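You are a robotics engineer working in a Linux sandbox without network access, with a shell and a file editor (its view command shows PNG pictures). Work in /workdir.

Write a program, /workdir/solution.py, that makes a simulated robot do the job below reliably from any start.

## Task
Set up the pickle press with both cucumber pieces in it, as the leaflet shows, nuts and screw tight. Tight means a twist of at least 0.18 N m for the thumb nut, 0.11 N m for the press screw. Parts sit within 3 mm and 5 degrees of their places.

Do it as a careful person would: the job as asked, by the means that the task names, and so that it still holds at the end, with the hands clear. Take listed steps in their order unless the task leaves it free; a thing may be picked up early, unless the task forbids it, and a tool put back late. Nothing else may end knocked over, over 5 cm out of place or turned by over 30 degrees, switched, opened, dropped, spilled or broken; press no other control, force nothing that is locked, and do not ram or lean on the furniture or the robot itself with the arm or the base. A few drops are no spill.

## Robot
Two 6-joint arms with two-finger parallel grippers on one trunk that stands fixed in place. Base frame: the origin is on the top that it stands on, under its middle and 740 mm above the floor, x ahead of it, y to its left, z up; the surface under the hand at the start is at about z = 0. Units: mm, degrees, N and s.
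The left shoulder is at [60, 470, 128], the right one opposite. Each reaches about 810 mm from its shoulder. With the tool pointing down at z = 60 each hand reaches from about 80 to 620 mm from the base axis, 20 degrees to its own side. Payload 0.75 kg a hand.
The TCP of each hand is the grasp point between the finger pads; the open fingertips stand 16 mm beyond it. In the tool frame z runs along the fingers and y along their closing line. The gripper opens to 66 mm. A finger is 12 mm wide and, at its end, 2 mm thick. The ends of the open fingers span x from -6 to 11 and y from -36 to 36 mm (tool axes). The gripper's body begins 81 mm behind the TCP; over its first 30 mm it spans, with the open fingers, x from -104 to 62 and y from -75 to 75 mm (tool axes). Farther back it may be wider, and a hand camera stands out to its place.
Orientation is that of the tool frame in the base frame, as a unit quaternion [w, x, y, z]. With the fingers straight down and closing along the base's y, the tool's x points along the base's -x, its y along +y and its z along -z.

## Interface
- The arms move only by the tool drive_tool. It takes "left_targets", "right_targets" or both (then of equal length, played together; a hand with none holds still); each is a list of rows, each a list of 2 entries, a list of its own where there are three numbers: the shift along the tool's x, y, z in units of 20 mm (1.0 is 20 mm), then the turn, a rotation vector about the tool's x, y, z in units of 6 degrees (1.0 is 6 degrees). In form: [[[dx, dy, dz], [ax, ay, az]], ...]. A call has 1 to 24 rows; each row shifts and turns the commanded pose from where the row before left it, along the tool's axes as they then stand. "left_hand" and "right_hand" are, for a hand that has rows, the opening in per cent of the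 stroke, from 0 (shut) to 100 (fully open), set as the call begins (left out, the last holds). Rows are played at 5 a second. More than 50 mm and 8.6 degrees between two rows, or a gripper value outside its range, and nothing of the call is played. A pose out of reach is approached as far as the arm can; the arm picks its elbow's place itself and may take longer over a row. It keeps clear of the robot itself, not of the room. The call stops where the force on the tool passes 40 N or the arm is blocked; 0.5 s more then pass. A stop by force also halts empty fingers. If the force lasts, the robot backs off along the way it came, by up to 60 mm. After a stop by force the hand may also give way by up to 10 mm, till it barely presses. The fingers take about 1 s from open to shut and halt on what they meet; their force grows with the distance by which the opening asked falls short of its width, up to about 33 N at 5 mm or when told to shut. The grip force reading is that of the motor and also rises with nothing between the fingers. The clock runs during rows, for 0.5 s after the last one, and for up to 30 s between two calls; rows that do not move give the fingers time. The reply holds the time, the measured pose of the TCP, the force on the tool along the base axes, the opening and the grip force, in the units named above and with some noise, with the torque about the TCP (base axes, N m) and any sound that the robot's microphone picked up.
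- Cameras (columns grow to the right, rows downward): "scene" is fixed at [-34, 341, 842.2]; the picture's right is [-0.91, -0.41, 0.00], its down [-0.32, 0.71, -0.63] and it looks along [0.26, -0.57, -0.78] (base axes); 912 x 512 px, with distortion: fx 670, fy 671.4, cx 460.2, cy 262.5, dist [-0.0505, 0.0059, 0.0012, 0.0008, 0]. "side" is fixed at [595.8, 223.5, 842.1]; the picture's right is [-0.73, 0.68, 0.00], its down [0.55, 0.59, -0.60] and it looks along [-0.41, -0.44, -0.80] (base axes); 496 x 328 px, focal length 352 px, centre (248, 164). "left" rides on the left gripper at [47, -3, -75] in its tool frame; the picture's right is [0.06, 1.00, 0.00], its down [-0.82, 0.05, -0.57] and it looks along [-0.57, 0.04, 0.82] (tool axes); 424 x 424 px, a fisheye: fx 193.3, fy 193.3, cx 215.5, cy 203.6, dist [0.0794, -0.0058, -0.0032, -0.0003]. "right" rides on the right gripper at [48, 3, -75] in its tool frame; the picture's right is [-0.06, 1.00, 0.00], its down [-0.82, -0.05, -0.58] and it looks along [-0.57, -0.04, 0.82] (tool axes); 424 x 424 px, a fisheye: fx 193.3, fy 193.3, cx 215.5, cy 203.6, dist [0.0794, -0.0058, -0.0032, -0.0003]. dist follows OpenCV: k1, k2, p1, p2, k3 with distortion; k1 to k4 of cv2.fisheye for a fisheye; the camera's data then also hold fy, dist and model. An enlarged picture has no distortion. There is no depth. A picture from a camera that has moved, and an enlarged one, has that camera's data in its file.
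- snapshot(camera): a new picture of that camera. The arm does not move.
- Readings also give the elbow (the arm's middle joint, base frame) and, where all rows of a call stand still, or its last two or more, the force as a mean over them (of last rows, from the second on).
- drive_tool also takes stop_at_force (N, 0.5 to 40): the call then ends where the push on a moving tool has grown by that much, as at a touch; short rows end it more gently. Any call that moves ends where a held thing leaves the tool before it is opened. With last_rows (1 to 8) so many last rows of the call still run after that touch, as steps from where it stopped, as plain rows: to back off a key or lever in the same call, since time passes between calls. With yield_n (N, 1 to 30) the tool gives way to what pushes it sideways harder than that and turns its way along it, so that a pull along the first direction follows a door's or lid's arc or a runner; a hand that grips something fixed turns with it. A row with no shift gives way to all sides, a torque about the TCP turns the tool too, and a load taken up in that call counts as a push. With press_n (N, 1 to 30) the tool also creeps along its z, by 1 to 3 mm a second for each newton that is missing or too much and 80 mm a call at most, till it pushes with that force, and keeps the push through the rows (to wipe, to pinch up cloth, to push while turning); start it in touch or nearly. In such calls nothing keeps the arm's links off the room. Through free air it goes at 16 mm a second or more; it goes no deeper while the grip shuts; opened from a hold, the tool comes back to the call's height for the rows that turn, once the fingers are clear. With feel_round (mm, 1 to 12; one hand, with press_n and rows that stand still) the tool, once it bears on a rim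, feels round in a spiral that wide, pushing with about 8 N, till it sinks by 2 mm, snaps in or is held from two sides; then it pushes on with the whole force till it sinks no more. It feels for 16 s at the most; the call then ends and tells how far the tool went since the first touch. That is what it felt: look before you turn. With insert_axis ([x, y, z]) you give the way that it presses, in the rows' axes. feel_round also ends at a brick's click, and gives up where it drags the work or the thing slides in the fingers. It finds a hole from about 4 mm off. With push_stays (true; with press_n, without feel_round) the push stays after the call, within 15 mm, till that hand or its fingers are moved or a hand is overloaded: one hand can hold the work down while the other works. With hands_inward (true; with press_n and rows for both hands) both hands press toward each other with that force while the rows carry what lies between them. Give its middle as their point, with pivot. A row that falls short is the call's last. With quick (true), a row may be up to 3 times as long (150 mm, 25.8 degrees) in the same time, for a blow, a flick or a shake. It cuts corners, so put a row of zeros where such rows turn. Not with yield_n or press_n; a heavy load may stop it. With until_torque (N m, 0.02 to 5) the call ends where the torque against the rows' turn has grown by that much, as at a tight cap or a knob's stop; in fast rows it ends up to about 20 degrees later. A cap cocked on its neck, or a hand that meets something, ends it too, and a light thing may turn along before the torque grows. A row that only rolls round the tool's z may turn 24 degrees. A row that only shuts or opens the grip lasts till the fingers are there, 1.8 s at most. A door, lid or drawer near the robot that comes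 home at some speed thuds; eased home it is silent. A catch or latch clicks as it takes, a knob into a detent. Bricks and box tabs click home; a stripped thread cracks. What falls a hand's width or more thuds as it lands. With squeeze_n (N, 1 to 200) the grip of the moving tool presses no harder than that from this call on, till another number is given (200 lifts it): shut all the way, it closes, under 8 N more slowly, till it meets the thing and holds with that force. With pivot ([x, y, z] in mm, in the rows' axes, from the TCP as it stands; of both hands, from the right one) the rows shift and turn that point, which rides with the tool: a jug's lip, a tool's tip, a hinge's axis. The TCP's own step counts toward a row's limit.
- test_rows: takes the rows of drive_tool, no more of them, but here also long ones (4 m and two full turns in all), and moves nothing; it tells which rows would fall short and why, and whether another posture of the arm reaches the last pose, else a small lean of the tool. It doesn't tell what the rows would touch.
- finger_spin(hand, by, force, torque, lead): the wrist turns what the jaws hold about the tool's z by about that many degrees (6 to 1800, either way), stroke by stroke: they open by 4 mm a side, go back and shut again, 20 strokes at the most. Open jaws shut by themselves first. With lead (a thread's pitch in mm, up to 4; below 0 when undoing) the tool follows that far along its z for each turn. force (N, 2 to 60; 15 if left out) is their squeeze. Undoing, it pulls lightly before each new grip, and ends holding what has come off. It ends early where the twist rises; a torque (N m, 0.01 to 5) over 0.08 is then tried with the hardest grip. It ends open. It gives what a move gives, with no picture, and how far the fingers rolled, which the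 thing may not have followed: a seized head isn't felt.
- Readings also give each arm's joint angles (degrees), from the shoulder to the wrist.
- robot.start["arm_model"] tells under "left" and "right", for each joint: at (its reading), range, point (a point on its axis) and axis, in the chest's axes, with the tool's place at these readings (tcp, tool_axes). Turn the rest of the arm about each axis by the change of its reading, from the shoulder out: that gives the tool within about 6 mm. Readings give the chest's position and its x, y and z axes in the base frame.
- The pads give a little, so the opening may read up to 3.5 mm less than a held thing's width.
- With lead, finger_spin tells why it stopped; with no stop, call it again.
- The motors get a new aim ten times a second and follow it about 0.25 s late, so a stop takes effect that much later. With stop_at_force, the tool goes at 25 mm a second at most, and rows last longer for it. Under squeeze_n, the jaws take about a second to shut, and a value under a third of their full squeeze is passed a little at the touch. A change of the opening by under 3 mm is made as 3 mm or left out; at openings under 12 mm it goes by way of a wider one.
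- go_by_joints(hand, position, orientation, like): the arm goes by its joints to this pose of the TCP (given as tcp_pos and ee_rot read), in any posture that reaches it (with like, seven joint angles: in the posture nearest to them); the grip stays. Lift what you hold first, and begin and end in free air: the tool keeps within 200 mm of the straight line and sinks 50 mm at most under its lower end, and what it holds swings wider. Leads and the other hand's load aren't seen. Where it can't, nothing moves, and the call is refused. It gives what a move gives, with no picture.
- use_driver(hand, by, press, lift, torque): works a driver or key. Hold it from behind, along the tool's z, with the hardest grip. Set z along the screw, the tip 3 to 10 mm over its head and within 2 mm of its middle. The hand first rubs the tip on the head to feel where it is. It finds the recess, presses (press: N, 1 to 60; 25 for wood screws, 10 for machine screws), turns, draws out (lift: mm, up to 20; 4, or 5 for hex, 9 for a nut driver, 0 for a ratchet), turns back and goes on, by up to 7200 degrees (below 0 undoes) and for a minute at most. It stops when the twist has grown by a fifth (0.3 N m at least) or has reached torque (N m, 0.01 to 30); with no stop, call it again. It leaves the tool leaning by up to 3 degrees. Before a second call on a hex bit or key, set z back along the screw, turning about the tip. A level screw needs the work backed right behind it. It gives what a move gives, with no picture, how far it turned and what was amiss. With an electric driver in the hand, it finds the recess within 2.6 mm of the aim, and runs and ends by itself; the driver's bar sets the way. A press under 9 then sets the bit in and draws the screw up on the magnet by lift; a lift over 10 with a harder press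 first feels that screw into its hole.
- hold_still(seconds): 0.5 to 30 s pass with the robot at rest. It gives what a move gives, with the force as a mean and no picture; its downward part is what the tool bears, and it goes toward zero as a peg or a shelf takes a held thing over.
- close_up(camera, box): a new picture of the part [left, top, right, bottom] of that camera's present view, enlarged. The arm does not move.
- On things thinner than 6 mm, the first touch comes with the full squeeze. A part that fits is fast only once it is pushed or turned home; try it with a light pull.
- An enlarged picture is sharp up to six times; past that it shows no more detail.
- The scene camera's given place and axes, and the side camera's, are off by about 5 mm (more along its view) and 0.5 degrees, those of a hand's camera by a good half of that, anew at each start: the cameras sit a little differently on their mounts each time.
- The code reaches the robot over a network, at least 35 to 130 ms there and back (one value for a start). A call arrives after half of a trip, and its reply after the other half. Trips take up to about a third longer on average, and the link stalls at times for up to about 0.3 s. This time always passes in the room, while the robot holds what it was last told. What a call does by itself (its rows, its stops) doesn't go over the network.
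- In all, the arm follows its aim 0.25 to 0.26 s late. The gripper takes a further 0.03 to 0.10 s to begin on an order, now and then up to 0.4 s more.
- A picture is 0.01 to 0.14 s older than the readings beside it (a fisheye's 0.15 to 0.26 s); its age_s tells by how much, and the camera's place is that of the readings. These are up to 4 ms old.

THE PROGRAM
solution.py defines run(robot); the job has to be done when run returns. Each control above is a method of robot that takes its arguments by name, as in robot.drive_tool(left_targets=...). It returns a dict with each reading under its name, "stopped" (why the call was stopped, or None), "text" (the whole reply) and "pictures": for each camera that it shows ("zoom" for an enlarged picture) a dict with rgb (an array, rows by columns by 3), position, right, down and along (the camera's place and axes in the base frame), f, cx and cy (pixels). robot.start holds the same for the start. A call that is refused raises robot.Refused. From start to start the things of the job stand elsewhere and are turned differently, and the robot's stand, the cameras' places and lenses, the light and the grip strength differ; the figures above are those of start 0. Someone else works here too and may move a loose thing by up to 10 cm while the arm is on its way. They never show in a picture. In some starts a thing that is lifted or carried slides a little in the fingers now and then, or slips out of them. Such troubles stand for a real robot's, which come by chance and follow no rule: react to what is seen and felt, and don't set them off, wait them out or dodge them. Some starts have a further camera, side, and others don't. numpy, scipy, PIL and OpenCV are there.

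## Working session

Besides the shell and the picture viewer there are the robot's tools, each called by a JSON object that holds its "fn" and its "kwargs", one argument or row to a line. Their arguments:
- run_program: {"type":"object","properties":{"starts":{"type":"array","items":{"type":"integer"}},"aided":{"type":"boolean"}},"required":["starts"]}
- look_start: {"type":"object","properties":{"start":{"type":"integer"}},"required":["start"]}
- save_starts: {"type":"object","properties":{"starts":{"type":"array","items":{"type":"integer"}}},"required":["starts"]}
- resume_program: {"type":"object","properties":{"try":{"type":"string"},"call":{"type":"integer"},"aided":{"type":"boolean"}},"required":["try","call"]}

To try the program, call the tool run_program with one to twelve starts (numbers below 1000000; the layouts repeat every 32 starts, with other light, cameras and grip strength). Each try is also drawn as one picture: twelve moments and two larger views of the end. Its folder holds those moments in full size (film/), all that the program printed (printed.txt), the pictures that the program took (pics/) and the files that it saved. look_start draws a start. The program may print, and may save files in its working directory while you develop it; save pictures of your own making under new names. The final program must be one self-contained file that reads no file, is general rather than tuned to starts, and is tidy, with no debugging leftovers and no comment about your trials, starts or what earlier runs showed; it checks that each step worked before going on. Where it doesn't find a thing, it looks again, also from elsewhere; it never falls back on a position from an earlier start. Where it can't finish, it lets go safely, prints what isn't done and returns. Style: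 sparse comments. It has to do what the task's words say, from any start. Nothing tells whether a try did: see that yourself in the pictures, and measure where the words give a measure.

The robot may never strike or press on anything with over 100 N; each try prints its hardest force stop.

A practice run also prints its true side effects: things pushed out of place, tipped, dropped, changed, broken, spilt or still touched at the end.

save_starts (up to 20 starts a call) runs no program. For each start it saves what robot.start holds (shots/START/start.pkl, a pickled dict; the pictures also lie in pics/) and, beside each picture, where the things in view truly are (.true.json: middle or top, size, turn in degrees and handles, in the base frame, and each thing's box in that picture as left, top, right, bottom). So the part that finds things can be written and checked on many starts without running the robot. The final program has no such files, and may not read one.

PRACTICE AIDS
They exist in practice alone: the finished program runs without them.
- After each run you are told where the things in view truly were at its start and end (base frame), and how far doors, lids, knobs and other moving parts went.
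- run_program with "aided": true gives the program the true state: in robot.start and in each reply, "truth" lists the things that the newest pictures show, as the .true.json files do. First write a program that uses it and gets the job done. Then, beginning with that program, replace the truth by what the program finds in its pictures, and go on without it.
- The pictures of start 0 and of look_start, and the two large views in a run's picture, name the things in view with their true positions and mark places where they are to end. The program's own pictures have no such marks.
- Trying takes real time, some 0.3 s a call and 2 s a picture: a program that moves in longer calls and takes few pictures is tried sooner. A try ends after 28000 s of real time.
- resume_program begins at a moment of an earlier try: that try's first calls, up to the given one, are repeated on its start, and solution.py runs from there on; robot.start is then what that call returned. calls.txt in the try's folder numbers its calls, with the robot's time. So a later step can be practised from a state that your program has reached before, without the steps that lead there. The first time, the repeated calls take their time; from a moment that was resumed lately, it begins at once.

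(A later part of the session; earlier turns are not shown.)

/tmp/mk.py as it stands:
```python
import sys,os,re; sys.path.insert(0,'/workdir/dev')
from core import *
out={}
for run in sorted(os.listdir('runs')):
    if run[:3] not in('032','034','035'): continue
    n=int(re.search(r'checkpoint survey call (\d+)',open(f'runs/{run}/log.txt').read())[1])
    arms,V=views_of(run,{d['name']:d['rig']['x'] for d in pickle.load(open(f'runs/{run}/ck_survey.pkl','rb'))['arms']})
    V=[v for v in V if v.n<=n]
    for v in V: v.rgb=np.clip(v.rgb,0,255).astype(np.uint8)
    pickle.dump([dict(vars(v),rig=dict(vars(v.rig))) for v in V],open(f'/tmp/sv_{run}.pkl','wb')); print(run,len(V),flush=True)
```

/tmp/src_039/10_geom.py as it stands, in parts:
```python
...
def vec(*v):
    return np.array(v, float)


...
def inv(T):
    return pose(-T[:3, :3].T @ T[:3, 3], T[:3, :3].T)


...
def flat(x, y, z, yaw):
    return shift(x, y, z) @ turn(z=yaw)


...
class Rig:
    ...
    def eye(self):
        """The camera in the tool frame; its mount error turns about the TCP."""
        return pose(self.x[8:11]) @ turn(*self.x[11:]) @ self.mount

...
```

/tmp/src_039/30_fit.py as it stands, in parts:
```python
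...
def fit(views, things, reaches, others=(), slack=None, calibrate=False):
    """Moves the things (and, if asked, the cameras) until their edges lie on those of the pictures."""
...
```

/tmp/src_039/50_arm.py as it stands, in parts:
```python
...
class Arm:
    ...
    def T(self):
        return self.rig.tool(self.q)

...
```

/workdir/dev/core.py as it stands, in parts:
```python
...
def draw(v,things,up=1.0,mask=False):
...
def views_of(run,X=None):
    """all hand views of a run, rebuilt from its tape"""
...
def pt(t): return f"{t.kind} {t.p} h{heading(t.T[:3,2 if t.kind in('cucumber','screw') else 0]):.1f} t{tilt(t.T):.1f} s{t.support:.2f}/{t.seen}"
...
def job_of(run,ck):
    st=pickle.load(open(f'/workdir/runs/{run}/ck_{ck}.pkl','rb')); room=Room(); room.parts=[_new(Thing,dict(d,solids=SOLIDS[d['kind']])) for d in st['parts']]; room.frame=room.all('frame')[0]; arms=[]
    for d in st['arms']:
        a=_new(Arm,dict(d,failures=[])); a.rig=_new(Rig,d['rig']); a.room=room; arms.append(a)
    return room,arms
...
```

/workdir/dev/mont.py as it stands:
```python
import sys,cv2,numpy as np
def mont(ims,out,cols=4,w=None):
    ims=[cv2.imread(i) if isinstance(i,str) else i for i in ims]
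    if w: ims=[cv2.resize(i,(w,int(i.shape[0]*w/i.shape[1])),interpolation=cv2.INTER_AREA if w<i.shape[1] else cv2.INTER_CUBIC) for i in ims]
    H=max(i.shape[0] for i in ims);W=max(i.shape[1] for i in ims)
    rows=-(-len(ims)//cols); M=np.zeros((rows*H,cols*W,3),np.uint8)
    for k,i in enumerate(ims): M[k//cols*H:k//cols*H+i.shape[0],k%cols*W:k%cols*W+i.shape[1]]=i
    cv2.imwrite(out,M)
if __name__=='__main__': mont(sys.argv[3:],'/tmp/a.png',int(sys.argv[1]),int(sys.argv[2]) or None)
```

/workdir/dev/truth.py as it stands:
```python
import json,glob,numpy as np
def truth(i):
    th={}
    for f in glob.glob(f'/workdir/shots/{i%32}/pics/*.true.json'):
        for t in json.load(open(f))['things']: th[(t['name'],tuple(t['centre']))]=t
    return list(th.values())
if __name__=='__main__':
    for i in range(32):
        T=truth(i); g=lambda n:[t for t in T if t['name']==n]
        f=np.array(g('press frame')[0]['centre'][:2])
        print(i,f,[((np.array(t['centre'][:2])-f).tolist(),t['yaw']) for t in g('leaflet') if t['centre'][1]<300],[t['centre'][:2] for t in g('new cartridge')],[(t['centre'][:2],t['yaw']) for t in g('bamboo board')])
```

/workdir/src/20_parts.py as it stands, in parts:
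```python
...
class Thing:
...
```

```bash
cd /workdir && cat src/30_fit.py src/40_find.py; cat dev/show.py
```

```text
# ---------------------------------------------------------------- fitting outlines to pictures

def hidden(P, origin, thing, others):
    """Which points lie behind something, seen from origin."""
    d = origin - P
    steps = np.minimum(np.geomspace(2.5, 160, 26)[None, :], norm(d, axis=1)[:, None])
    Q = P[:, None] + unit(d)[:, None] * steps[..., None]
    out = thing.distance(Q).min(1) < -1.0
    for other in others:
        if other is not thing and other.distance(P).min() < 160:
            out |= other.distance(Q).min(1) < 0.5
    return out


def strength(profile, look, step, width):
    """How much the colours along each search line look like the wanted edge, place by place."""
    lag = int(round((1 if look in ("steel", "tip", "bead", "dark", "hole") else 1.5) / step))
    rise = np.roll(profile, -lag, 1) - np.roll(profile, lag, 1)
    rise /= np.clip(profile.mean((1, 2), keepdims=True) / 120, 0.5, 1)
    if look in ("steel", "tip"):
        return norm(rise, axis=2) * 0.6
    rise = rise @ np.float32(LOOKS[look])
    if look == "bead":
        half, at = np.round(np.maximum(width, 2) / 2 / step).astype(int)[:, None], np.arange(rise.shape[1])
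        inner, outer = (np.take_along_axis(rise, (at + s * half) % len(at), 1) for s in (-1, 1))
        return 1.5 * np.sqrt(np.maximum(-inner, 0) * np.maximum(outer, 0))
    return rise


def match_edges(view, thing, reach, others):
    """Finds the thing's edges within reach (mm) of where its pose puts them."""
    mask = view.mask * (thing.kind != "fingers")
    groups = [g for g in thing.edges(view.origin) if len(g[0]) and (g[3] != "tip" or reach < 3.1)]
    if not groups:
        return None
    local, tangent, outward = (np.vstack([g[k] for g in groups]) for k in range(3))
    group = np.concatenate([np.full(len(g[0]), k) for k, g in enumerate(groups)])
    P, R = apply(thing.T, local), thing.T[:3, :3]
    uv = view.project(P)
    keep = view.inside(uv)
    if keep.any():
        keep[keep] = (sample(mask, uv[keep][:, None])[:, 0] == 0) & ~hidden(P[keep], view.origin, thing, others)
    if keep.sum() < 4:
        return None
    local, P, uv, group = local[keep], P[keep], uv[keep], group[keep]
    along = (view.project(P + 0.1 * tangent[keep] @ R.T) - uv) * 10
    normal = unit(along[:, ::-1] * (1, -1))
    normal *= np.sign(((view.project(P + 0.1 * outward[keep] @ R.T) - uv) * normal).sum(1))[:, None]
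    across = unit(np.cross(P - view.origin, tangent[keep] @ R.T))
    scale = norm(view.project(P + 0.1 * across) - uv, axis=1) * 10
    span = float(np.clip(reach * np.median(scale), 1.5, 70))
    step = 0.5 if span < 10 else 1.0
    pad = 3 + (1.6 * scale.max() if thing.kind == "dish" else 0)
    s = np.arange(-int((span + pad) / step), int((span + pad) / step) + 1) * step
    lines = uv[:, None] + s[None, :, None] * normal[:, None]
    profile = sum(sample(view.rgb, lines + k * unit(along)[:, None]) for k in (-1, 0, 1)) / 3
    score = np.zeros(lines.shape[:2], np.float32)
    for k, g in enumerate(groups):
        if (group == k).any():
            score[group == k] = strength(profile[group == k], g[3], step, 3 * scale[group == k])
    peak = (score >= np.roll(score, 1, 1)) & (score > np.roll(score, -1, 1)) & (np.abs(s) <= span)
    peak &= view.inside(lines) & (sample(mask, lines) == 0)
    best = np.clip((score * peak * (1 - 0.5 * (s / span) ** 2)).argmax(1), 1, len(s) - 2)
    a, b, c = (score[np.arange(len(best)), best + k] for k in (-1, 0, 1))
    offset = s[best] + step * np.clip((a - c) / (2 * (a - 2 * b + c) - 1e-6), -0.5, 0.5)
    found = (b > 11) & peak[np.arange(len(best)), best]
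    lobed = np.array([g[3] == "red" for g in groups])[group]
    noise, near = np.hypot(0.9, scale * np.where(lobed, LOBES, 0.3)), np.hypot(1, scale * np.where(lobed, LOBES, 0.8))
    return dict(view=view, thing=thing, local=local, target=uv + offset[:, None] * normal, normal=normal,
                found=found, scale=scale, span=span, noise=noise, near=near, group=group)


def scan(view, thing, others, reach, step, yaws=(0,)):
    """The thing's pose, shifted and turned on its floor, in which its edges best meet those of the picture."""
    groups = [g for g in thing.edges(view.origin) if g[3] in LOOKS]
    local, outward = (np.vstack([g[k] for g in groups]) for k in (0, 2))
    looks = np.vstack([np.tile(np.float32(LOOKS[g[3]]), (len(g[0]), 1)) for g in groups])
    keep = np.flatnonzero(~hidden(apply(thing.T, local), view.origin, thing, others))
    keep, best = keep[::1 + len(keep) // 70], (0, thing.T)
    shifts = np.mgrid[-reach:reach + 0.1:step, -reach:reach + 0.1:step, 0:1].reshape(3, -1).T
    for yaw in yaws if len(keep) else ():
        T = nudge(thing.T, vec(0, 0, 0, 0, 0, yaw))
        inner, outer = (view.project(apply(T, local[keep] + s * outward[keep]) + shifts[:, None]) for s in (-step, step))
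        rise = ((sample(view.rgb, outer) - sample(view.rgb, inner)) * looks[keep]).sum(-1)
        score = (np.clip(rise, -10, 35) * (view.shows(inner) & view.shows(outer))).sum(1)
        best = max(best, (score.max(), pose(shifts[score.argmax()]) @ T), key=lambda b: b[0])
    return best[1]


def misses(m):
    return ((m["view"].project(apply(m["thing"].T, m["local"])) - m["target"]) * m["normal"]).sum(1)


def fit(views, things, reaches, others=(), slack=None, calibrate=False):
    """Moves the things (and, if asked, the cameras) until their edges lie on those of the pictures."""
    rigs = list({id(v.rig): v.rig for v in views if v.rig}.values()) if calibrate else []
    loose = list(views) if slack is not None else []
    at, size = {}, 0
    for item in list(things) + loose + rigs:
        at[id(item)] = slice(size, size + (14 if isinstance(item, Rig) else 6))
        size = at[id(item)].stop
    begin = [t.T for t in things]
    sigma = np.concatenate([t.sigma for t in things] + [slack if v.rig else vec(5, 5, 5, 0.5, 0.5, 0.5) for v in loose]
                           + [r.sigma for r in rigs])
    axes = np.eye(size)
    for t in things:
        axes[at[id(t)], at[id(t)]] = np.kron(np.eye(2), t.axes)
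    prior = axes @ np.diag(sigma ** -2.0) @ axes.T
    for reach in reaches:
        matches = [match_edges(v, t, reach, others) for v in views for t in things]
        matches = [m for m in matches if m]
        for narrow in (2, 3.5, 5):
            drift = np.concatenate([between(T, t.T) for T, t in zip(begin, things)] + [v.slack for v in loose]
                                   + [r.x - r.mean for r in rigs])
            H, g = prior.copy(), prior @ drift
            by_rig = {id(v): v.rig.jacobian(v.q) for v in views if v.rig and calibrate}
            for m in matches:
                view, thing = m["view"], m["thing"]
                P = apply(thing.T, m["local"])
                uv, r = view.project(P), misses(m)
                pull = np.column_stack([((view.project(P + 0.05 * e) - uv) * m["normal"]).sum(1) * 20 for e in np.eye(3)])
                J = np.zeros((len(P), size))
                J[:, at[id(thing)]] = np.hstack([pull, np.radians(np.cross(P - thing.p, pull))])
                by_view = -np.hstack([pull, np.radians(np.cross(P - view.origin, pull))])
                if loose:
                    J[:, at[id(view)]] = by_view
                if id(view) in by_rig:
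                    J[:, at[id(view.rig)]] = by_view @ by_rig[id(view)]
                w = m["found"] / (1 + (r / np.maximum(m["span"] / narrow, 0.6 * m["noise"])) ** 2) ** 2 / m["noise"] ** 2
                H += J.T @ (J * w[:, None])
                g += J.T @ (w * r)
            move = -np.linalg.solve(H, g)
            for t in things:
                t.T = nudge(t.T, move[at[id(t)]])
            for r in rigs:
                r.x = r.x + move[at[id(r)]]
            for v in loose:
                v.slack = v.slack + move[at[id(v)]]
            for v in views:
                v.place()
    spread = np.sqrt(np.diag(np.linalg.inv(H)))
    for t in things:
        good = [m["found"] & (np.abs(misses(m)) < m["near"]) for m in matches if m["thing"] is t]
        t.seen = int(sum(g.sum() for g in good))
        t.support = t.seen / max(1, sum(len(g) for g in good))
        t.spread = spread[at[id(t)]]
    return matches


# ---------------------------------------------------------------- finding things

TABLE = (-60, 620, -620, 440)

# colour, height at which it shows, length, width, corner radius, turn after which it looks the same
PATTERNS = {
    "frame": ("wood", 16, 226, 132, 2, 180), "yoke": ("wood", 12, 216, 36, 1, 180), "lid": ("wood", 6, 118, 74, 8, 180),
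    "stand": ("wood", 15, 51, 51, 1, 90), "board": ("straw", 6, 100, 112, 1, 180), "nut": ("brass", 11, 28, 28, 14, 0),
    "cucumber": ("green", 15, 98, 30, 4, 180), "screw": ("red", 21, 25, 41, 5, 180), "cartridge": ("blue", 75, 54, 54, 27, 0),
    "dish": ("bead", DISH_H - 1.5, DISH_L - 3, DISH_W - 3, 8.5, 180),
}


def colour_maps(view):
    """How much each pixel looks like each material, and which pixels show the table's things at all."""
    if view.colours is None:
        hue, sat, val = cv2.split(cv2.cvtColor(view.rgb / 255, cv2.COLOR_RGB2HSV))
        hue = (hue + 60) % 360 - 60

        def over(v, level, soft):
            return np.clip((v - level) / soft + 0.5, 0, 1)

        def shade(low, high, saturation):
            return over(hue, low, 4) * over(-hue, -high, 4) * over(sat, saturation, 0.1) * over(val, 0.2, 0.1)

        size = 2 * int(max(2, view.f[0] / 80)) + 1
        red, blue = view.rgb[..., 0], view.rgb[..., 2]
        dark, cool = (cv2.morphologyEx(v, cv2.MORPH_BLACKHAT, np.ones((size, size))) for v in (red, red - blue))
        bead = over(dark, 12, 12) * over(cool, 5, 6) * over(blue - red, -10, 10)
        maps = dict(
            wood=shade(16, 40, 0.2), brass=shade(39, 60, 0.55), green=shade(72, 140, 0.22), red=shade(-18, 12, 0.35),
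            straw=shade(41, 64, 0.22), blue=shade(190, 220, 0.42), bead=cv2.dilate(bead, np.ones((2, 2))),
            clear=(view.mask == 0) & ((val > 0.24) | (sat > 0.35)))
        view.colours = {name: np.uint8(share * 255) for name, share in maps.items()}
    return view.colours


def plan_view(views, colour, cells):
    """The share of a colour at these points, over all the views, and where any view sees them."""
    total = weight = np.zeros(cells.shape[:2], np.float32)
    for view in views:
        uv, maps, ray = view.project(cells), colour_maps(view), view.origin - cells
        steep = np.clip(unit(ray)[..., 2] - 0.45, 0, 1)
        w = view.inside(uv) * (sample(maps["clear"], uv) / 255) * steep * view.f[0] / norm(ray, axis=-1)
        total, weight = total + w * sample(maps[colour], uv) / 255, weight + w
    return np.float32(total / (weight + 1e-6)), np.float32(weight > 0.01)


def candidates(kind, views, others, area, floor, count):
    """The likeliest places of a thing that lies on this floor: (score, x, y, yaw)."""
    colour, height, length, width, r, period = PATTERNS[kind]
    cell = 2.5 if kind == "dish" else np.clip(length / 30, 2.5, 5)
    x, y = np.meshgrid(np.arange(area[0], area[1], cell), np.arange(area[2], area[3], cell), indexing="ij")
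    cells = np.dstack([x, y, np.full_like(x, floor + height)])
    share, seen = plan_view(views, colour, cells)
    for other in others:
        if other.kind in PATTERNS and other.kind != "dish" and floor < 1 and other.p[2] < 30:
            level = cells * (1, 1, 0) + (0, 0, other.p[2] + (other.kind not in ("cucumber", "screw")))
            if other.kind != "board" or kind == "nut":
                seen *= other.distance(level) > 1
    half = int((np.hypot(length, width) / 2 + 14) / cell)
    grid = np.dstack([*np.mgrid[-half:half + 1, -half:half + 1] * cell, np.zeros((2 * half + 1,) * 2)])
    best, turned = np.full_like(share, -1), np.zeros_like(share)
    for yaw in np.arange(0, period or 1, 5 if length > 100 else 9):
        d = prism_distance(apply(turn(z=-yaw), grid), (length, width, r, -999, 999, 0, 0))
        inner, outer = (np.abs(d) < 2.2, np.abs(np.abs(d) - 9) < 3) if kind == "dish" else (d < -1, np.abs(d - 8) < 4)
        (a, na), (b, nb) = ([cv2.filter2D(m, -1, np.float32(k / k.sum()), borderType=cv2.BORDER_CONSTANT)
                             for m in (share * seen, seen)] for k in (inner, outer))
        score = a / np.maximum(na, 0.7) - b / np.maximum(nb, 0.3)
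        turned[score > best] = yaw
        best = np.maximum(best, score)
    out = []
    while len(out) < count and best.max() > 0.15:
        i = np.unravel_index(best.argmax(), best.shape)
        out.append((best[i], x[i], y[i], turned[i]))
        best[np.hypot(x - x[i], y - y[i]) < max(0.7 * min(length, width), 0.3 * length)] = -1
    return out


def lying(kind, x, y, floor, yaw, fallen):
    """The ways in which a thing may lie whose colour shows at this place."""
    if kind == "nut" and fallen:
        ways = [(flat(x, y, floor, yaw), RESTING)] + [
            (flat(x, y, floor + 13, way) @ turn(y=90) @ shift(z=-9), RESTING) for way in range(0, 360, 30)]
    elif kind == "cucumber":
        ways = [(flat(x, y, floor + CUCUMBER_R + 1, yaw) @ turn(y=90), vec(30, 30, 3, 4, 4, 20))]
    elif kind == "screw":
        ways = [(flat(x, y, floor + 21, yaw + flip) @ turn(y=-lean), vec(30, 30, 1, 1.5, 1.5, 20))
                for flip in (0, 180) for lean in (90, 68)] + [(shift(x, y, floor + KNOB_HALF) @ turn(x=180), RESTING)]
    else:
        ways = [(flat(x, y, floor, yaw), RESTING)]
    return [Thing(kind, T, sigma) for T, sigma in ways]


def best_views(views, thing, count):
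    def worth(view):
        uv = view.project(thing.p + np.mgrid[-1:2, -1:2, 0:1].reshape(3, -1).T * min(PATTERNS[thing.kind][2:4]) / 2)
        return view.shows(uv).mean() * view.f[0] / norm(view.origin - thing.p) * unit(view.origin - thing.p)[2]
    return sorted(views, key=worth, reverse=True)[:count]


def find(kind, views, others=(), area=TABLE, floor=0.0, count=4, fallen=False):
    """Things of this kind whose outlines fit the views, the most convincing first."""
    found = []
    for score, x, y, yaw in candidates(kind, views, others, area, floor, count):
        ways = lying(kind, x, y, floor, yaw, fallen)
        for thing in ways:
            fit(best_views(views, thing, 4), [thing], (8, 4, 2), others)
            if kind == "nut" and thing.support > 0.75:
                break
        thing = max(ways, key=lambda t: t.support)
        thing.score = score
        if thing.support > 0.35 and thing.seen >= 12 and norm(thing.p[:2] - (x, y)) < 20:
            found.append(thing)
    return sorted(found, key=lambda t: -t.score * t.support)


def right_way(view, nut):
    """The pose of a nut that lies flat, turned over if need be: only its underside shows the round hub."""
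    middle = apply(nut.T, (0, 0, NUT_H / 2))
    if 45 < tilt(nut.T) < 135 or unit(view.origin - middle)[2] < 0.75:
        return nut.T
    r, a = np.mgrid[6.3:10.5:0.3, 0:2 * np.pi:0.036]
    face = sample(view.rgb, view.project(middle + np.dstack([r * np.cos(a), r * np.sin(a), 0 * r + NUT_H / 2])))
    hub = np.abs(np.diff(face, axis=0)).mean() > 1.35 * np.abs(np.diff(face, axis=1)).mean()
    return nut.T if hub == (tilt(nut.T) > 90) else nut.T @ shift(z=NUT_H) @ turn(x=180)
import sys; sys.path.insert(0,'/workdir/dev')
from core import *
arms,V=views_of(sys.argv[1]); N=list(map(int,sys.argv[3:])) or [v.n for v in V if v.zoom][-12:]; print(N)
ims=[draw(v,[]) for n in N for v in V if v.n==n]
mont(ims,'/tmp/a.png',min(len(ims),int(sys.argv[2])),{1:900,2:620,3:480}.get(int(sys.argv[2]),400))
```

```bash
cd /workdir && python3 dev/show.py 046_start117 3 556 559 561 563 565 567; sed -n 80,120p dev/core.py; cat src/10_geom.py | sed -n 95,267p
```

```text
[556, 559, 561, 563, 565, 567]
    def __getattr__(s,name):
        def call(**k):
            s.n+=1
            while name!='drive_tool' and s.T[s.n][0]=='drive_tool': s.n+=1
            if name=='drive_tool' and s.T[s.n][0]!=name: s.n-=1; return s.last
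            assert s.T[s.n][0]==name,(s.n,name,s.T[s.n][0]); r=s.dec(s.T[s.n][2])
            if name=='drive_tool': s.last=r
            return r
        return call
def pt(t): return f"{t.kind} {t.p} h{heading(t.T[:3,2 if t.kind in('cucumber','screw') else 0]):.1f} t{tilt(t.T):.1f} s{t.support:.2f}/{t.seen}"
def survey_views(run):
    """the views of a run's survey (saved by /tmp/mk.py) and the parts that it found"""
    new=lambda c,d:(lambda o:(vars(o).update(d),o)[1])(c.__new__(c))
    V=[new(View,dict(d,rgb=np.float32(d['rgb']),rig=new(Rig,d['rig']))) for d in pickle.load(open(f'/tmp/sv_{run}.pkl','rb'))]
    P=[new(Thing,dict(d,solids=SOLIDS[d['kind']])) for d in pickle.load(open(f'/workdir/runs/{run}/ck_survey.pkl','rb'))['parts']]
    return V,P
_new=lambda c,d:(lambda o:(vars(o).update(d),o)[1])(c.__new__(c))
def job_of(run,ck):
    st=pickle.load(open(f'/workdir/runs/{run}/ck_{ck}.pkl','rb')); room=Room(); room.parts=[_new(Thing,dict(d,solids=SOLIDS[d['kind']])) for d in st['parts']]; room.frame=room.all('frame')[0]; arms=[]
    for d in st['arms']:
        a=_new(Arm,dict(d,failures=[])); a.rig=_new(Rig,d['rig']); a.room=room; arms.append(a)
    return room,arms
def view_from(path,arm,width=66.0,gain=None):
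    """a view from a run's pics folder, with the arm (rig) of another run of the same start"""
    import json; p=dict(json.load(open(path+'.json')),rgb=cv2.imread(path+'.png')[...,::-1])
    return View(p,arm.rig,joints(arm.shoulder,camera_pose(p)@inv(arm.rig.mount)),width,gain)

def halves(T):
    return [T, T @ turn(z=180)]


def nearest(poses, T):
    return min(poses, key=lambda P: norm(between(P, T)))


def around(p, reach):
    return p[0] - reach, p[0] + reach, p[1] - reach, p[1] + reach


DOWN = turn(y=180)

# ---------------------------------------------------------------- arm kinematics

UPPER, CRANK, FORE, HAND = 300.0, 60.0, 300.0, 199.7
Q_LOW = vec(-170, -100, 25, -120, 10, -168)
Q_HIGH = vec(170, 67, 172, 120, 122, 168)


def chain(shoulder, q):
    """Tool pose, and the axis of each joint with a point on it."""
    A = pose(shoulder) @ turn(z=q[0])
    E = A @ turn(y=q[1]) @ shift(CRANK, 0, UPPER) @ turn(y=q[2])
    W = E @ shift(z=FORE) @ turn(z=q[3]) @ turn(y=q[4])
    T = W @ turn(z=q[5]) @ shift(z=HAND)
    axes = np.array([A[:3, 2], A[:3, 1], A[:3, 1], E[:3, 2], W[:3, 1], W[:3, 2]])
    points = np.array([shoulder, shoulder, E[:3, 3], W[:3, 3], W[:3, 3], W[:3, 3]])
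    return T, axes, points


def twists(shoulder, q):
    """The tool's twist for a degree of each joint."""
    T, axes, points = chain(shoulder, q)
    return np.hstack([np.radians(np.cross(axes, T[:3, 3] - points)), axes]).T


def joints(shoulder, T):
    """Joint angles for a tool pose, elbow up; out of reach the elbow comes out straight."""
    w = T[:3, 3] - HAND * T[:3, 2] - shoulder
    r, upper, crank = norm(w[:2]), np.hypot(UPPER, CRANK), np.arctan2(CRANK, UPPER)
    bend = np.arccos(np.clip((w @ w - upper ** 2 - FORE ** 2) / (2 * upper * FORE), -1, 1))
    lean = np.arctan2(r, w[2]) - np.arctan2(FORE * np.sin(bend), upper + FORE * np.cos(bend))
    q = np.degrees([np.arctan2(w[1], w[0]), lean - crank, bend + crank])
    M = (turn(z=q[0]) @ turn(y=q[1] + q[2]))[:3, :3].T @ T[:3, :3]
    wrist = np.arctan2(M[1, 2], M[0, 2]), np.arccos(np.clip(M[2, 2], -1, 1)), np.arctan2(M[2, 1], -M[2, 0])
    return np.r_[q, np.degrees(wrist)]


class Rig:
    """How an arm and its camera truly lie: joint offsets (6), sag (2) and camera mount (6)."""

    SIGMA = vec(1.5, 1.0, 1.5, 4.0, 2.5, 3.0, 0.8, 0.8, 3.0, 3.0, 3.0, 0.5, 0.5, 0.5)

    def __init__(self, shoulder, mount):
        self.shoulder, self.mount = shoulder, mount
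        self.x, self.mean, self.sigma = np.zeros(14), np.zeros(14), self.SIGMA.copy()

    def levers(self, q):
        _, _, points = chain(self.shoulder, q)
        return norm(points[3, :2] - points[1, :2]) / 400 - 1, norm(points[3, :2] - points[2, :2]) / 300 - 1

    def offsets(self, q):
        d = self.x[:6].copy()
        d[1:3] += self.x[6:8] * self.levers(q)
        return d

    def tool(self, q):
        return chain(self.shoulder, q + self.offsets(q))[0]

    def solve(self, T):
        q = joints(self.shoulder, T)
        return q - self.offsets(q)

    def eye(self):
        """The camera in the tool frame; its mount error turns about the TCP."""
        return pose(self.x[8:11]) @ turn(*self.x[11:]) @ self.mount

    def jacobian(self, q):
        """The camera's twist for each of the 14 figures."""
        T, axes, points = chain(self.shoulder, q + self.offsets(q))
        c, R = (T @ self.eye())[:3, 3], T[:3, :3].T
        J = np.hstack([np.radians(np.cross(axes, c - points)), axes])
        sag = J[1:3] * vec(*self.levers(q))[:, None]
        return np.vstack([J, sag, np.hstack([R, 0 * R]), np.hstack([np.radians(np.cross(R, c - T[:3, 3])), R])]).T


# ---------------------------------------------------------------- cameras

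def camera_pose(picture):
    u, _, vt = np.linalg.svd(np.stack([picture["right"], picture["down"], picture["along"]], 1))
    return pose(picture["position"], u @ vt)


def sample(image, uv):
    grid = uv.reshape(len(uv), -1, 2).astype(np.float32)
    out = cv2.remap(image, grid[..., 0], grid[..., 1], cv2.INTER_LINEAR, borderMode=cv2.BORDER_REPLICATE)
    return out.reshape(uv.shape[:-1] + image.shape[2:])


class View:
    """One picture and where it was taken from."""

    def __init__(self, picture, rig=None, q=None, width=0.0, gain=None):
        self.f = vec(picture["f"], picture.get("fy", picture["f"]))
        self.c = vec(picture["cx"], picture["cy"]) - 0.5
        self.model, self.k = picture.get("model"), picture.get("dist")
        self.rig, self.q, self.width, self.read = rig, q, width, camera_pose(picture)
        self.slack, self.colours = np.zeros(6), None
        rgb = np.asarray(picture["rgb"], np.float32)
        self.gain = self._white(rgb) if gain is None else gain
        self.rgb = rgb * self.gain
        self.size = vec(rgb.shape[1], rgb.shape[0])
        self.place()
        self.mask = self.hand_mask(self.tool, width)

    @staticmethod
    def _white(rgb):
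        px = rgb[::3, ::3].reshape(-1, 3)
        top = px.max(1)
        grey = px[(top > 70) & (top < 235) & (np.ptp(px, axis=1) < 0.22 * top)]
        if len(grey) < 200:
            return np.ones(3, np.float32)
        return np.median(grey.mean(1, keepdims=True) / grey, axis=0).astype(np.float32)

    def place(self):
        self.T = nudge(self.rig.tool(self.q) @ self.rig.eye() if self.rig else self.read, self.slack)
        self.origin = self.T[:3, 3]
        self.tool = self.T @ inv(self.rig.eye()) if self.rig else None

    def project(self, P):
        x, y, z = np.moveaxis((np.asarray(P, float) - self.origin) @ self.T[:3, :3], -1, 0)
        k = self.k
        if self.model == "fisheye":
            r = np.hypot(x, y) + 1e-9
            t = np.arctan2(r, z)
            s = np.minimum(t * t, 2.0)
            g = t * (1 + s * (k[0] + s * (k[1] + s * (k[2] + s * k[3])))) / r
            u, v = x * g, y * g
        else:
            z = np.maximum(z, 1e-3)
            u, v = x / z, y / z
            if k is not None:
                s = np.minimum(u * u + v * v, 2.0)
                g = 1 + s * (k[0] + s * (k[1] + s * k[4]))
                u, v = (u * g + 2 * k[2] * u * v + k[3] * (s + 2 * u * u),
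                        v * g + 2 * k[3] * u * v + k[2] * (s + 2 * v * v))
        return np.stack([u, v], -1) * self.f + self.c

    def inside(self, uv, margin=2):
        ok = ((uv > margin) & (uv < self.size - 1 - margin)).all(-1)
        if self.model == "fisheye":
            ok &= norm(uv - self.c, axis=-1) < 1.19 * self.f[0] - margin
        return ok

    def lay_onto(self, thing, seen):
        """Moves the camera so that what it shows at the pose seen comes to lie on the thing."""
        self.slack = between(self.T, thing.T @ inv(seen) @ self.T)
        self.place()

    def hand_mask(self, tool, width):
        """True where a hand's fingers or their rail fill the picture."""
        mask = np.zeros(self.rgb.shape[:2], np.uint8)
        for piece in gripper_pieces(width):
            uv = np.clip(self.project(apply(tool, piece)), -2e4, 2e4)
            cv2.fillConvexPoly(mask, cv2.convexHull(np.round(uv).astype(np.int32)), 1)
        size = 2 * int(max(3, self.f[0] / 100)) + 1
        return cv2.dilate(mask, np.ones((size, size), np.uint8))

    def shows(self, uv):
        return self.inside(uv) & (sample(self.mask, uv) == 0)
```

View /tmp/a.png

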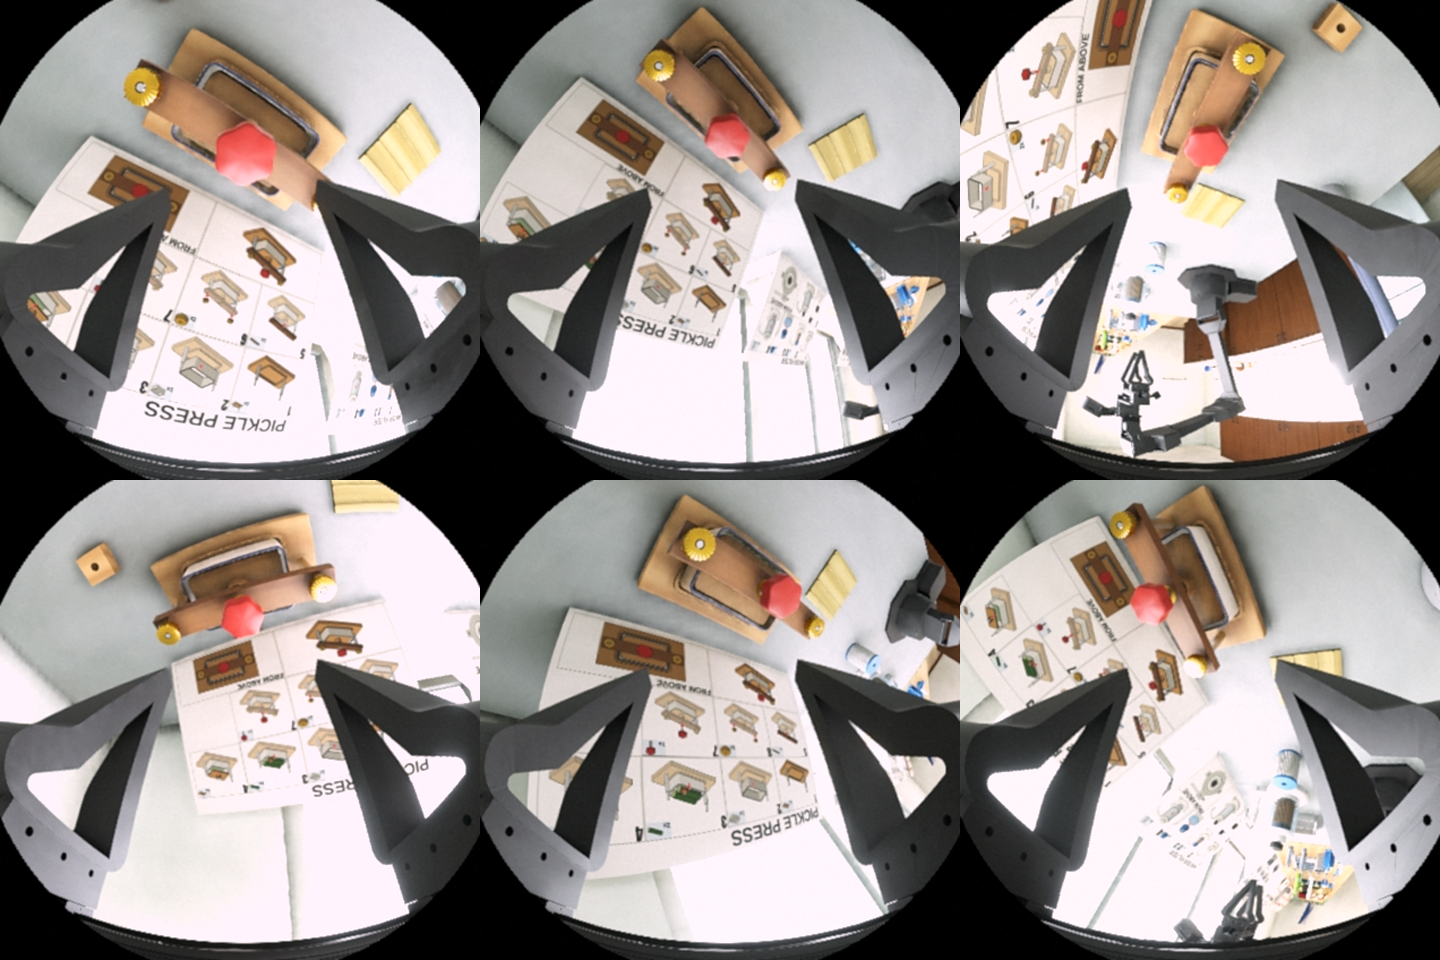

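```bash
cd /workdir && ls runs/046_start117; cat > /tmp/t1.py <<'E'
import sys; sys.path.insert(0,'/workdir/dev')
from core import *
run='046_start117'
arms,V=views_of(run)
room,A=job_of(run,'tighten_nuts')
print([pt(t) for t in room.parts])
ims=[]
for n in (556,559,561,563,565,567):
    v=[v for v in V if v.n==n][0]
    f=Thing('frame',flat(347,-55,0,93),vec(30,30,20,5,5,20))
    ch=f.T@inv(room.frame.T)
    others=[Thing(t.kind,ch@t.T) for t in room.parts if t.kind in('dish','lid','yoke','nut')]
    fit([v],[f],(10,6,3,2,1.1),others)
    print(n,pt(f),v.q)
    g=Thing('frame',flat(347,-55,0,93),vec(6, 6, 1.5, 0.3, 0.3, 3))
    fit([v],[g],(6,3,2,1.1),others)
    print('  ',pt(g))
    ims.append(draw(v,[g],2)[:500,100:750])
mont(ims,'/tmp/a.png',3,560)
E
python3 /tmp/t1.py; grep -n "frame" runs/046_start117/log.txt | cut -c1-150 | tail -40
```

```text
calls.txt
ck_fit_yoke.pkl
ck_lay_lid.pkl
ck_load_cucumbers.pkl
ck_seat_dish.pkl
ck_survey.pkl
ck_tighten_nuts.pkl
film
film.png
friction.txt
log.txt
pics
printed.txt
rigs.pkl
solution.py
tape.pkl
['frame [347.84 -52.21   0.51] h93.6 t0.1 s0.99/139', 'cucumber [371.2  -44.8   44.25] h94.7 t98.3 s0.77/111', 'cucumber [327.67 -52.8   39.62] h93.8 t90.2 s0.98/197', 'board [225.59 146.17  -0.55] h91.5 t0.1 s0.94/349', 'screw [ 134.54 -204.45   21.22] h-5.7 t90.2 s0.85/204', 'yoke [348.32 -51.23  92.56] h93.6 t0.0 s0.74/234', 'lid [348.59 -51.49  55.84] h93.3 t0.1 s0.96/210', 'stand [ 253.39 -245.73   -0.04] h0.7 t0.0 s0.98/535', 'nut [ 353.71 -141.26  106.18] h-176.4 t0.1 s0.91/58', 'nut [342.19  37.61 107.56] h48.6 t0.1 s0.95/76', 'dish [348.01 -51.85  22.39] h93.7 t0.1 s1.00/88', 'cartridge [281.61 352.7   -0.02] h-7.5 t0.0 s0.94/105']
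556 frame [347.77 -51.95   0.44] h93.6 t0.1 s0.93/155 [ 55.32  35.53  38.74  -1.69 107.67  12.01]
   frame [347.77 -51.97   0.36] h93.6 t0.0 s0.93/155
559 frame [347.94 -52.23   0.08] h93.5 t0.1 s0.93/174 [54.67 15.26 60.31 -0.86 92.32 -2.55]
   frame [347.92 -52.24   0.04] h93.5 t0.0 s0.93/174
561 frame [347.81 -52.12  -0.17] h93.6 t0.5 s0.97/182 [ 42.71  28.7   40.17  16.76 108.6  -75.01]
   frame [347.92 -52.14  -0.11] h93.6 t0.2 s0.97/182
563 frame [348.59 -52.56   1.55] h93.8 t2.9 s0.78/121 [ 67.01  28.23  39.25 -18.62 109.05  69.35]
   frame [348.71 -51.95  -0.74] h93.4 t0.1 s0.91/135
565 frame [347.61 -50.89  -0.13] h93.7 t0.6 s0.95/188 [32.85 23.14 54.72 22.49 98.31 -3.25]
   frame [347.63 -51.    -0.14] h93.8 t0.3 s0.96/189
567 frame [349.84 -51.22  -0.47] h93.5 t0.9 s0.86/113 [ 76.97  21.96  55.22 -24.28  98.04  -2.01]
   frame [349.67 -51.37  -0.83] h93.4 t0.2 s0.86/114
3:[  89.9] frame [346.74 -66.56   0.14] h90.6 t0.1 s0.86/3432 0.0
21:[ 119.9]   refit #59 True frame [346.97 -66.54   1.07] h90.6 t0.2 s0.86/64
25:[ 136.8]   refit #72 True frame [346.83 -66.43   1.11] h90.6 t0.1 s0.93/143
35:[ 160.4]   refit #86 True frame [346.74 -66.54   0.6 ] h90.5 t0.1 s0.96/44
40:[ 178.7]   refit #100 True frame [346.46 -67.32   1.87] h90.5 t0.3 s0.94/131
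56:[ 228.8]   refit #129 True frame [347.02 -66.48   0.  ] h90.5 t0.2 s0.98/62
60:[ 240.1]   refit #138 True frame [347.25 -66.2   -0.21] h90.3 t0.1 s0.74/72
63:[ 241.9]   refit #141 True frame [346.74 -66.28   0.58] h90.6 t0.3 s0.80/128
72:[ 260.2]   refit #154 True frame [346.11 -65.99   0.54] h90.7 t0.1 s0.91/251
79:[ 281.4]   refit #171 True frame [345.95 -66.58   0.35] h90.6 t0.2 s0.96/163
88:[ 292.5]   refit #182 True frame [346.03 -66.26   0.63] h90.6 t0.4 s0.79/221
95:[ 308.2]   refit #194 True frame [346.14 -66.22   0.43] h90.6 t0.2 s0.96/136
106:[ 325.6]   refit #206 True frame [346.33 -65.39  -0.02] h90.5 t0.3 s0.97/88
111:[ 342.7]   refit #219 True frame [346.26 -66.31  -0.14] h90.5 t0.2 s0.97/159
141:[ 439.0]   refit #278 True frame [346.07 -66.38   0.06] h90.7 t0.2 s0.93/178
146:[ 452.3]   refit #289 True frame [347.14 -66.55   1.71] h90.6 t0.3 s0.99/145
173:[ 563.3]   refit #350 True frame [345.49 -68.82   2.59] h88.9 t0.4 s0.99/162
189:[ 612.9]   refit #382 True frame [344.81 -68.75   0.6 ] h89.0 t0.1 s0.93/169
194:[ 632.1]   refit #396 True frame [345.62 -68.98   1.4 ] h89.4 t0.1 s0.97/122
224:[ 754.8]   refit #468 True frame [347.84 -52.21   0.51] h93.6 t0.1 s0.99/139
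233:[ 777.2]   refit #481 True frame [347.24 -49.56  -0.03] h92.0 t0.0 s0.59/26
235:[ 786.1]   refit #484 True frame [348.12 -51.98  -0.43] h93.5 t0.2 s0.83/161
236:[ 786.1]   FIND_FRAME #484 frame [348.12 -51.98  -0.43] h93.5 t0.2 s0.83/161
239:[ 796.8]   refit #489 True frame [347.04 -51.66  -1.3 ] h93.6 t0.2 s0.84/37
246:[ 820.9]   refit #505 True frame [347.68 -50.82   0.16] h92.7 t0.1 s0.87/45
267:[ 903.4]   refit #557 False frame [350.47 -52.56   1.58] h93.1 t0.5 s0.87/45
269:[ 906.3]   refit #559 True frame [344.8  -48.97   2.7 ] h93.4 t0.5 s0.68/95
270:[ 911.0]   refit #561 False frame [350.47 -52.56   1.58] h93.1 t0.5 s0.68/95
271:[ 917.5]   refit #563 False frame [350.47 -52.56   1.58] h93.1 t0.5 s0.68/95
272:[ 921.6]   refit #565 True frame [345.23 -49.64   2.27] h93.8 t0.5 s0.51/81
273:[ 926.0]   refit #567 False frame [350.47 -52.56   1.58] h93.1 t0.5 s0.51/81
274:[ 926.0] !! find_frame Failed the press frame was not found again 1596
275:[ 926.0] !! check Failed the press frame was not found again 1596
282:    elif put(move.arm, move.grip, inv(self.room.frame.T) @ move.goal):
292:    self.find_frame(arm)
295:  File "solution.py", line 1596, in find_frame
296:    raise Failed("the press frame was not found again")
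297:<run_path>.Failed: the press frame was not found again
```

View /tmp/a.png

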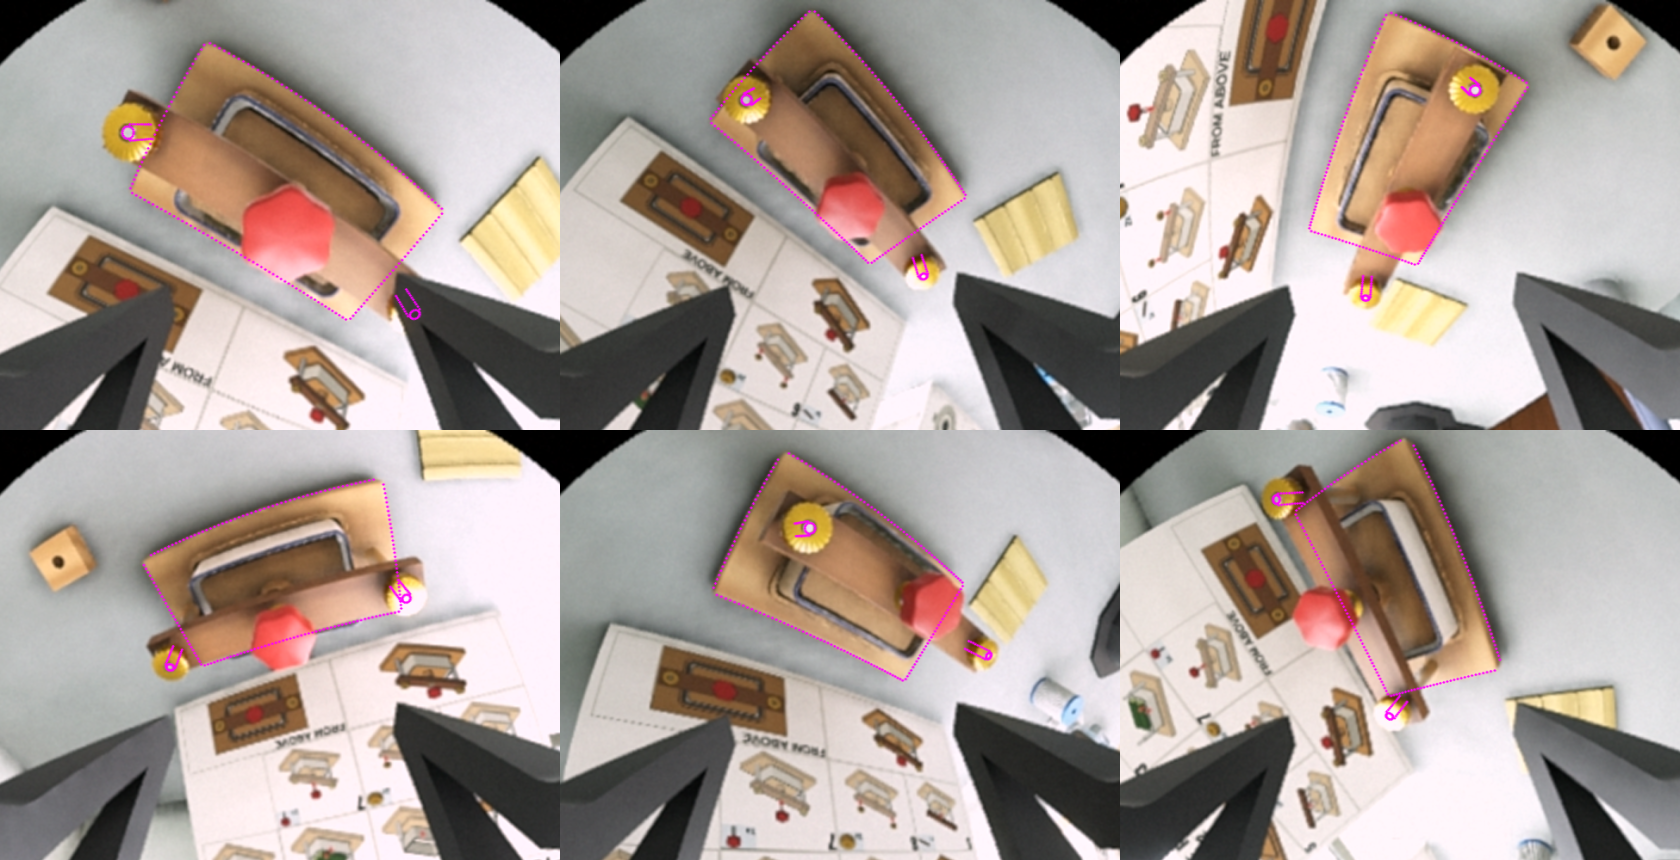

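```bash
cd /workdir && sed -n 1,95p src/10_geom.py; cat > /tmp/t2.py <<'E'
import sys,os; sys.path.insert(0,'/workdir/dev')
from core import *
for run in sorted(os.listdir('/workdir/runs')):
    if run.startswith('046'):
        out=[]
        for ck in('survey','seat_dish','load_cucumbers','lay_lid','fit_yoke','tighten_nuts','tighten_screw'):
            try: room,A=job_of(run,ck)
            except FileNotFoundError: continue
            out.append('%.0e'%max(abs(t.T[:3,:3]@t.T[:3,:3].T-np.eye(3)).max() for t in room.parts))
        print(run,out)
E
python3 /tmp/t2.py
```

```text
"""Assembles the pickle press: dish, cucumbers, lid, yoke, thumb nuts, press screw.

Poses are 4 x 4 matrices in the base frame; lengths are in mm, angles in degrees.
"""
import itertools
from collections import namedtuple
from functools import lru_cache

import cv2
import numpy as np
from scipy.spatial.transform import Rotation

norm = np.linalg.norm


class Failed(Exception):
    """A step cannot be carried on."""


class Retry(Exception):
    """The part is not where it was thought to be; its step begins again."""


# ---------------------------------------------------------------- geometry

def vec(*v):
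    return np.array(v, float)


def unit(v):
    return v / (norm(v, axis=-1, keepdims=True) + 1e-12)


def pose(p=(0, 0, 0), R=None):
    T = np.eye(4)
    T[:3, 3] = p
    if R is not None:
        T[:3, :3] = R
    return T


def shift(x=0, y=0, z=0):
    return pose((x, y, z))


def turn(x=0, y=0, z=0):
    return pose(R=cv2.Rodrigues(np.radians(vec(x, y, z)))[0])


def inv(T):
    return pose(-T[:3, :3].T @ T[:3, 3], T[:3, :3].T)


def apply(T, P):
    return np.asarray(P, float) @ T[:3, :3].T + T[:3, 3]


def rotvec(R):
    return np.degrees(Rotation.from_matrix(R[:3, :3]).as_rotvec())


def nudge(T, twist):
    """T moved by twist[:3] and turned about its own origin by twist[3:], both in base axes."""
    return pose(T[:3, 3] + twist[:3], (turn(*twist[3:]) @ T)[:3, :3])


def between(A, B):
    """The twist that nudges A onto B."""
    return np.r_[B[:3, 3] - A[:3, 3], rotvec(B[:3, :3] @ A[:3, :3].T)]


def blend(A, B, share):
    return nudge(A, between(A, B) * share)


def angle(a, b):
    return np.degrees(np.arctan2(norm(np.cross(a, b)), np.dot(a, b)))


def heading(v):
    return np.degrees(np.arctan2(v[1], v[0]))


def tilt(T):
    return angle(T[:3, 2], (0, 0, 1))


def flat(x, y, z, yaw):
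    return shift(x, y, z) @ turn(z=yaw)


def apart(A, B):
    return norm(A[:2, 3] - B[:2, 3])


046_start111 ['1e-15', '2e-14', '5e-11', '2e-09', '3e-08', '2e-05', '3e-02']
046_start112 ['2e-15', '2e-14', '7e-12', '3e-10', '4e-09', '2e-06', '2e-03']
046_start113 ['2e-15', '2e-14', '4e-12', '3e-10', '4e-09', '2e-06', '5e-04']
046_start114 ['1e-15', '1e-14', '4e-12', '2e-10', '2e-09', '1e-06', '9e-04']
046_start115 ['2e-15', '2e-14', '6e-12', '3e-10', '3e-09', '2e-06', '1e-02']
046_start116 ['2e-15', '2e-14', '7e-12', '3e-10', '4e-09', '2e-06', '2e-03']
046_start117 ['2e-15', '2e-14', '5e-12', '2e-08', '2e-07', '2e-04']
046_start118 ['9e-16', '6e-15', '2e-12', '1e-10', '1e-09', '7e-07', '5e-04']
046_start119 ['3e-15', '4e-14', '1e-11', '6e-10', '6e-09', '4e-06', '2e-02']
046_start120 ['1e-15', '2e-14', '5e-12', '2e-10', '3e-09', '2e-06', '1e-03']
046_start121 ['1e-15', '1e-14', '4e-12', '2e-10', '2e-09', '1e-06', '7e-03']
046_start122 ['2e-15', '2e-14', '7e-12', '4e-10', '4e-09', '3e-06', '2e-03']
```

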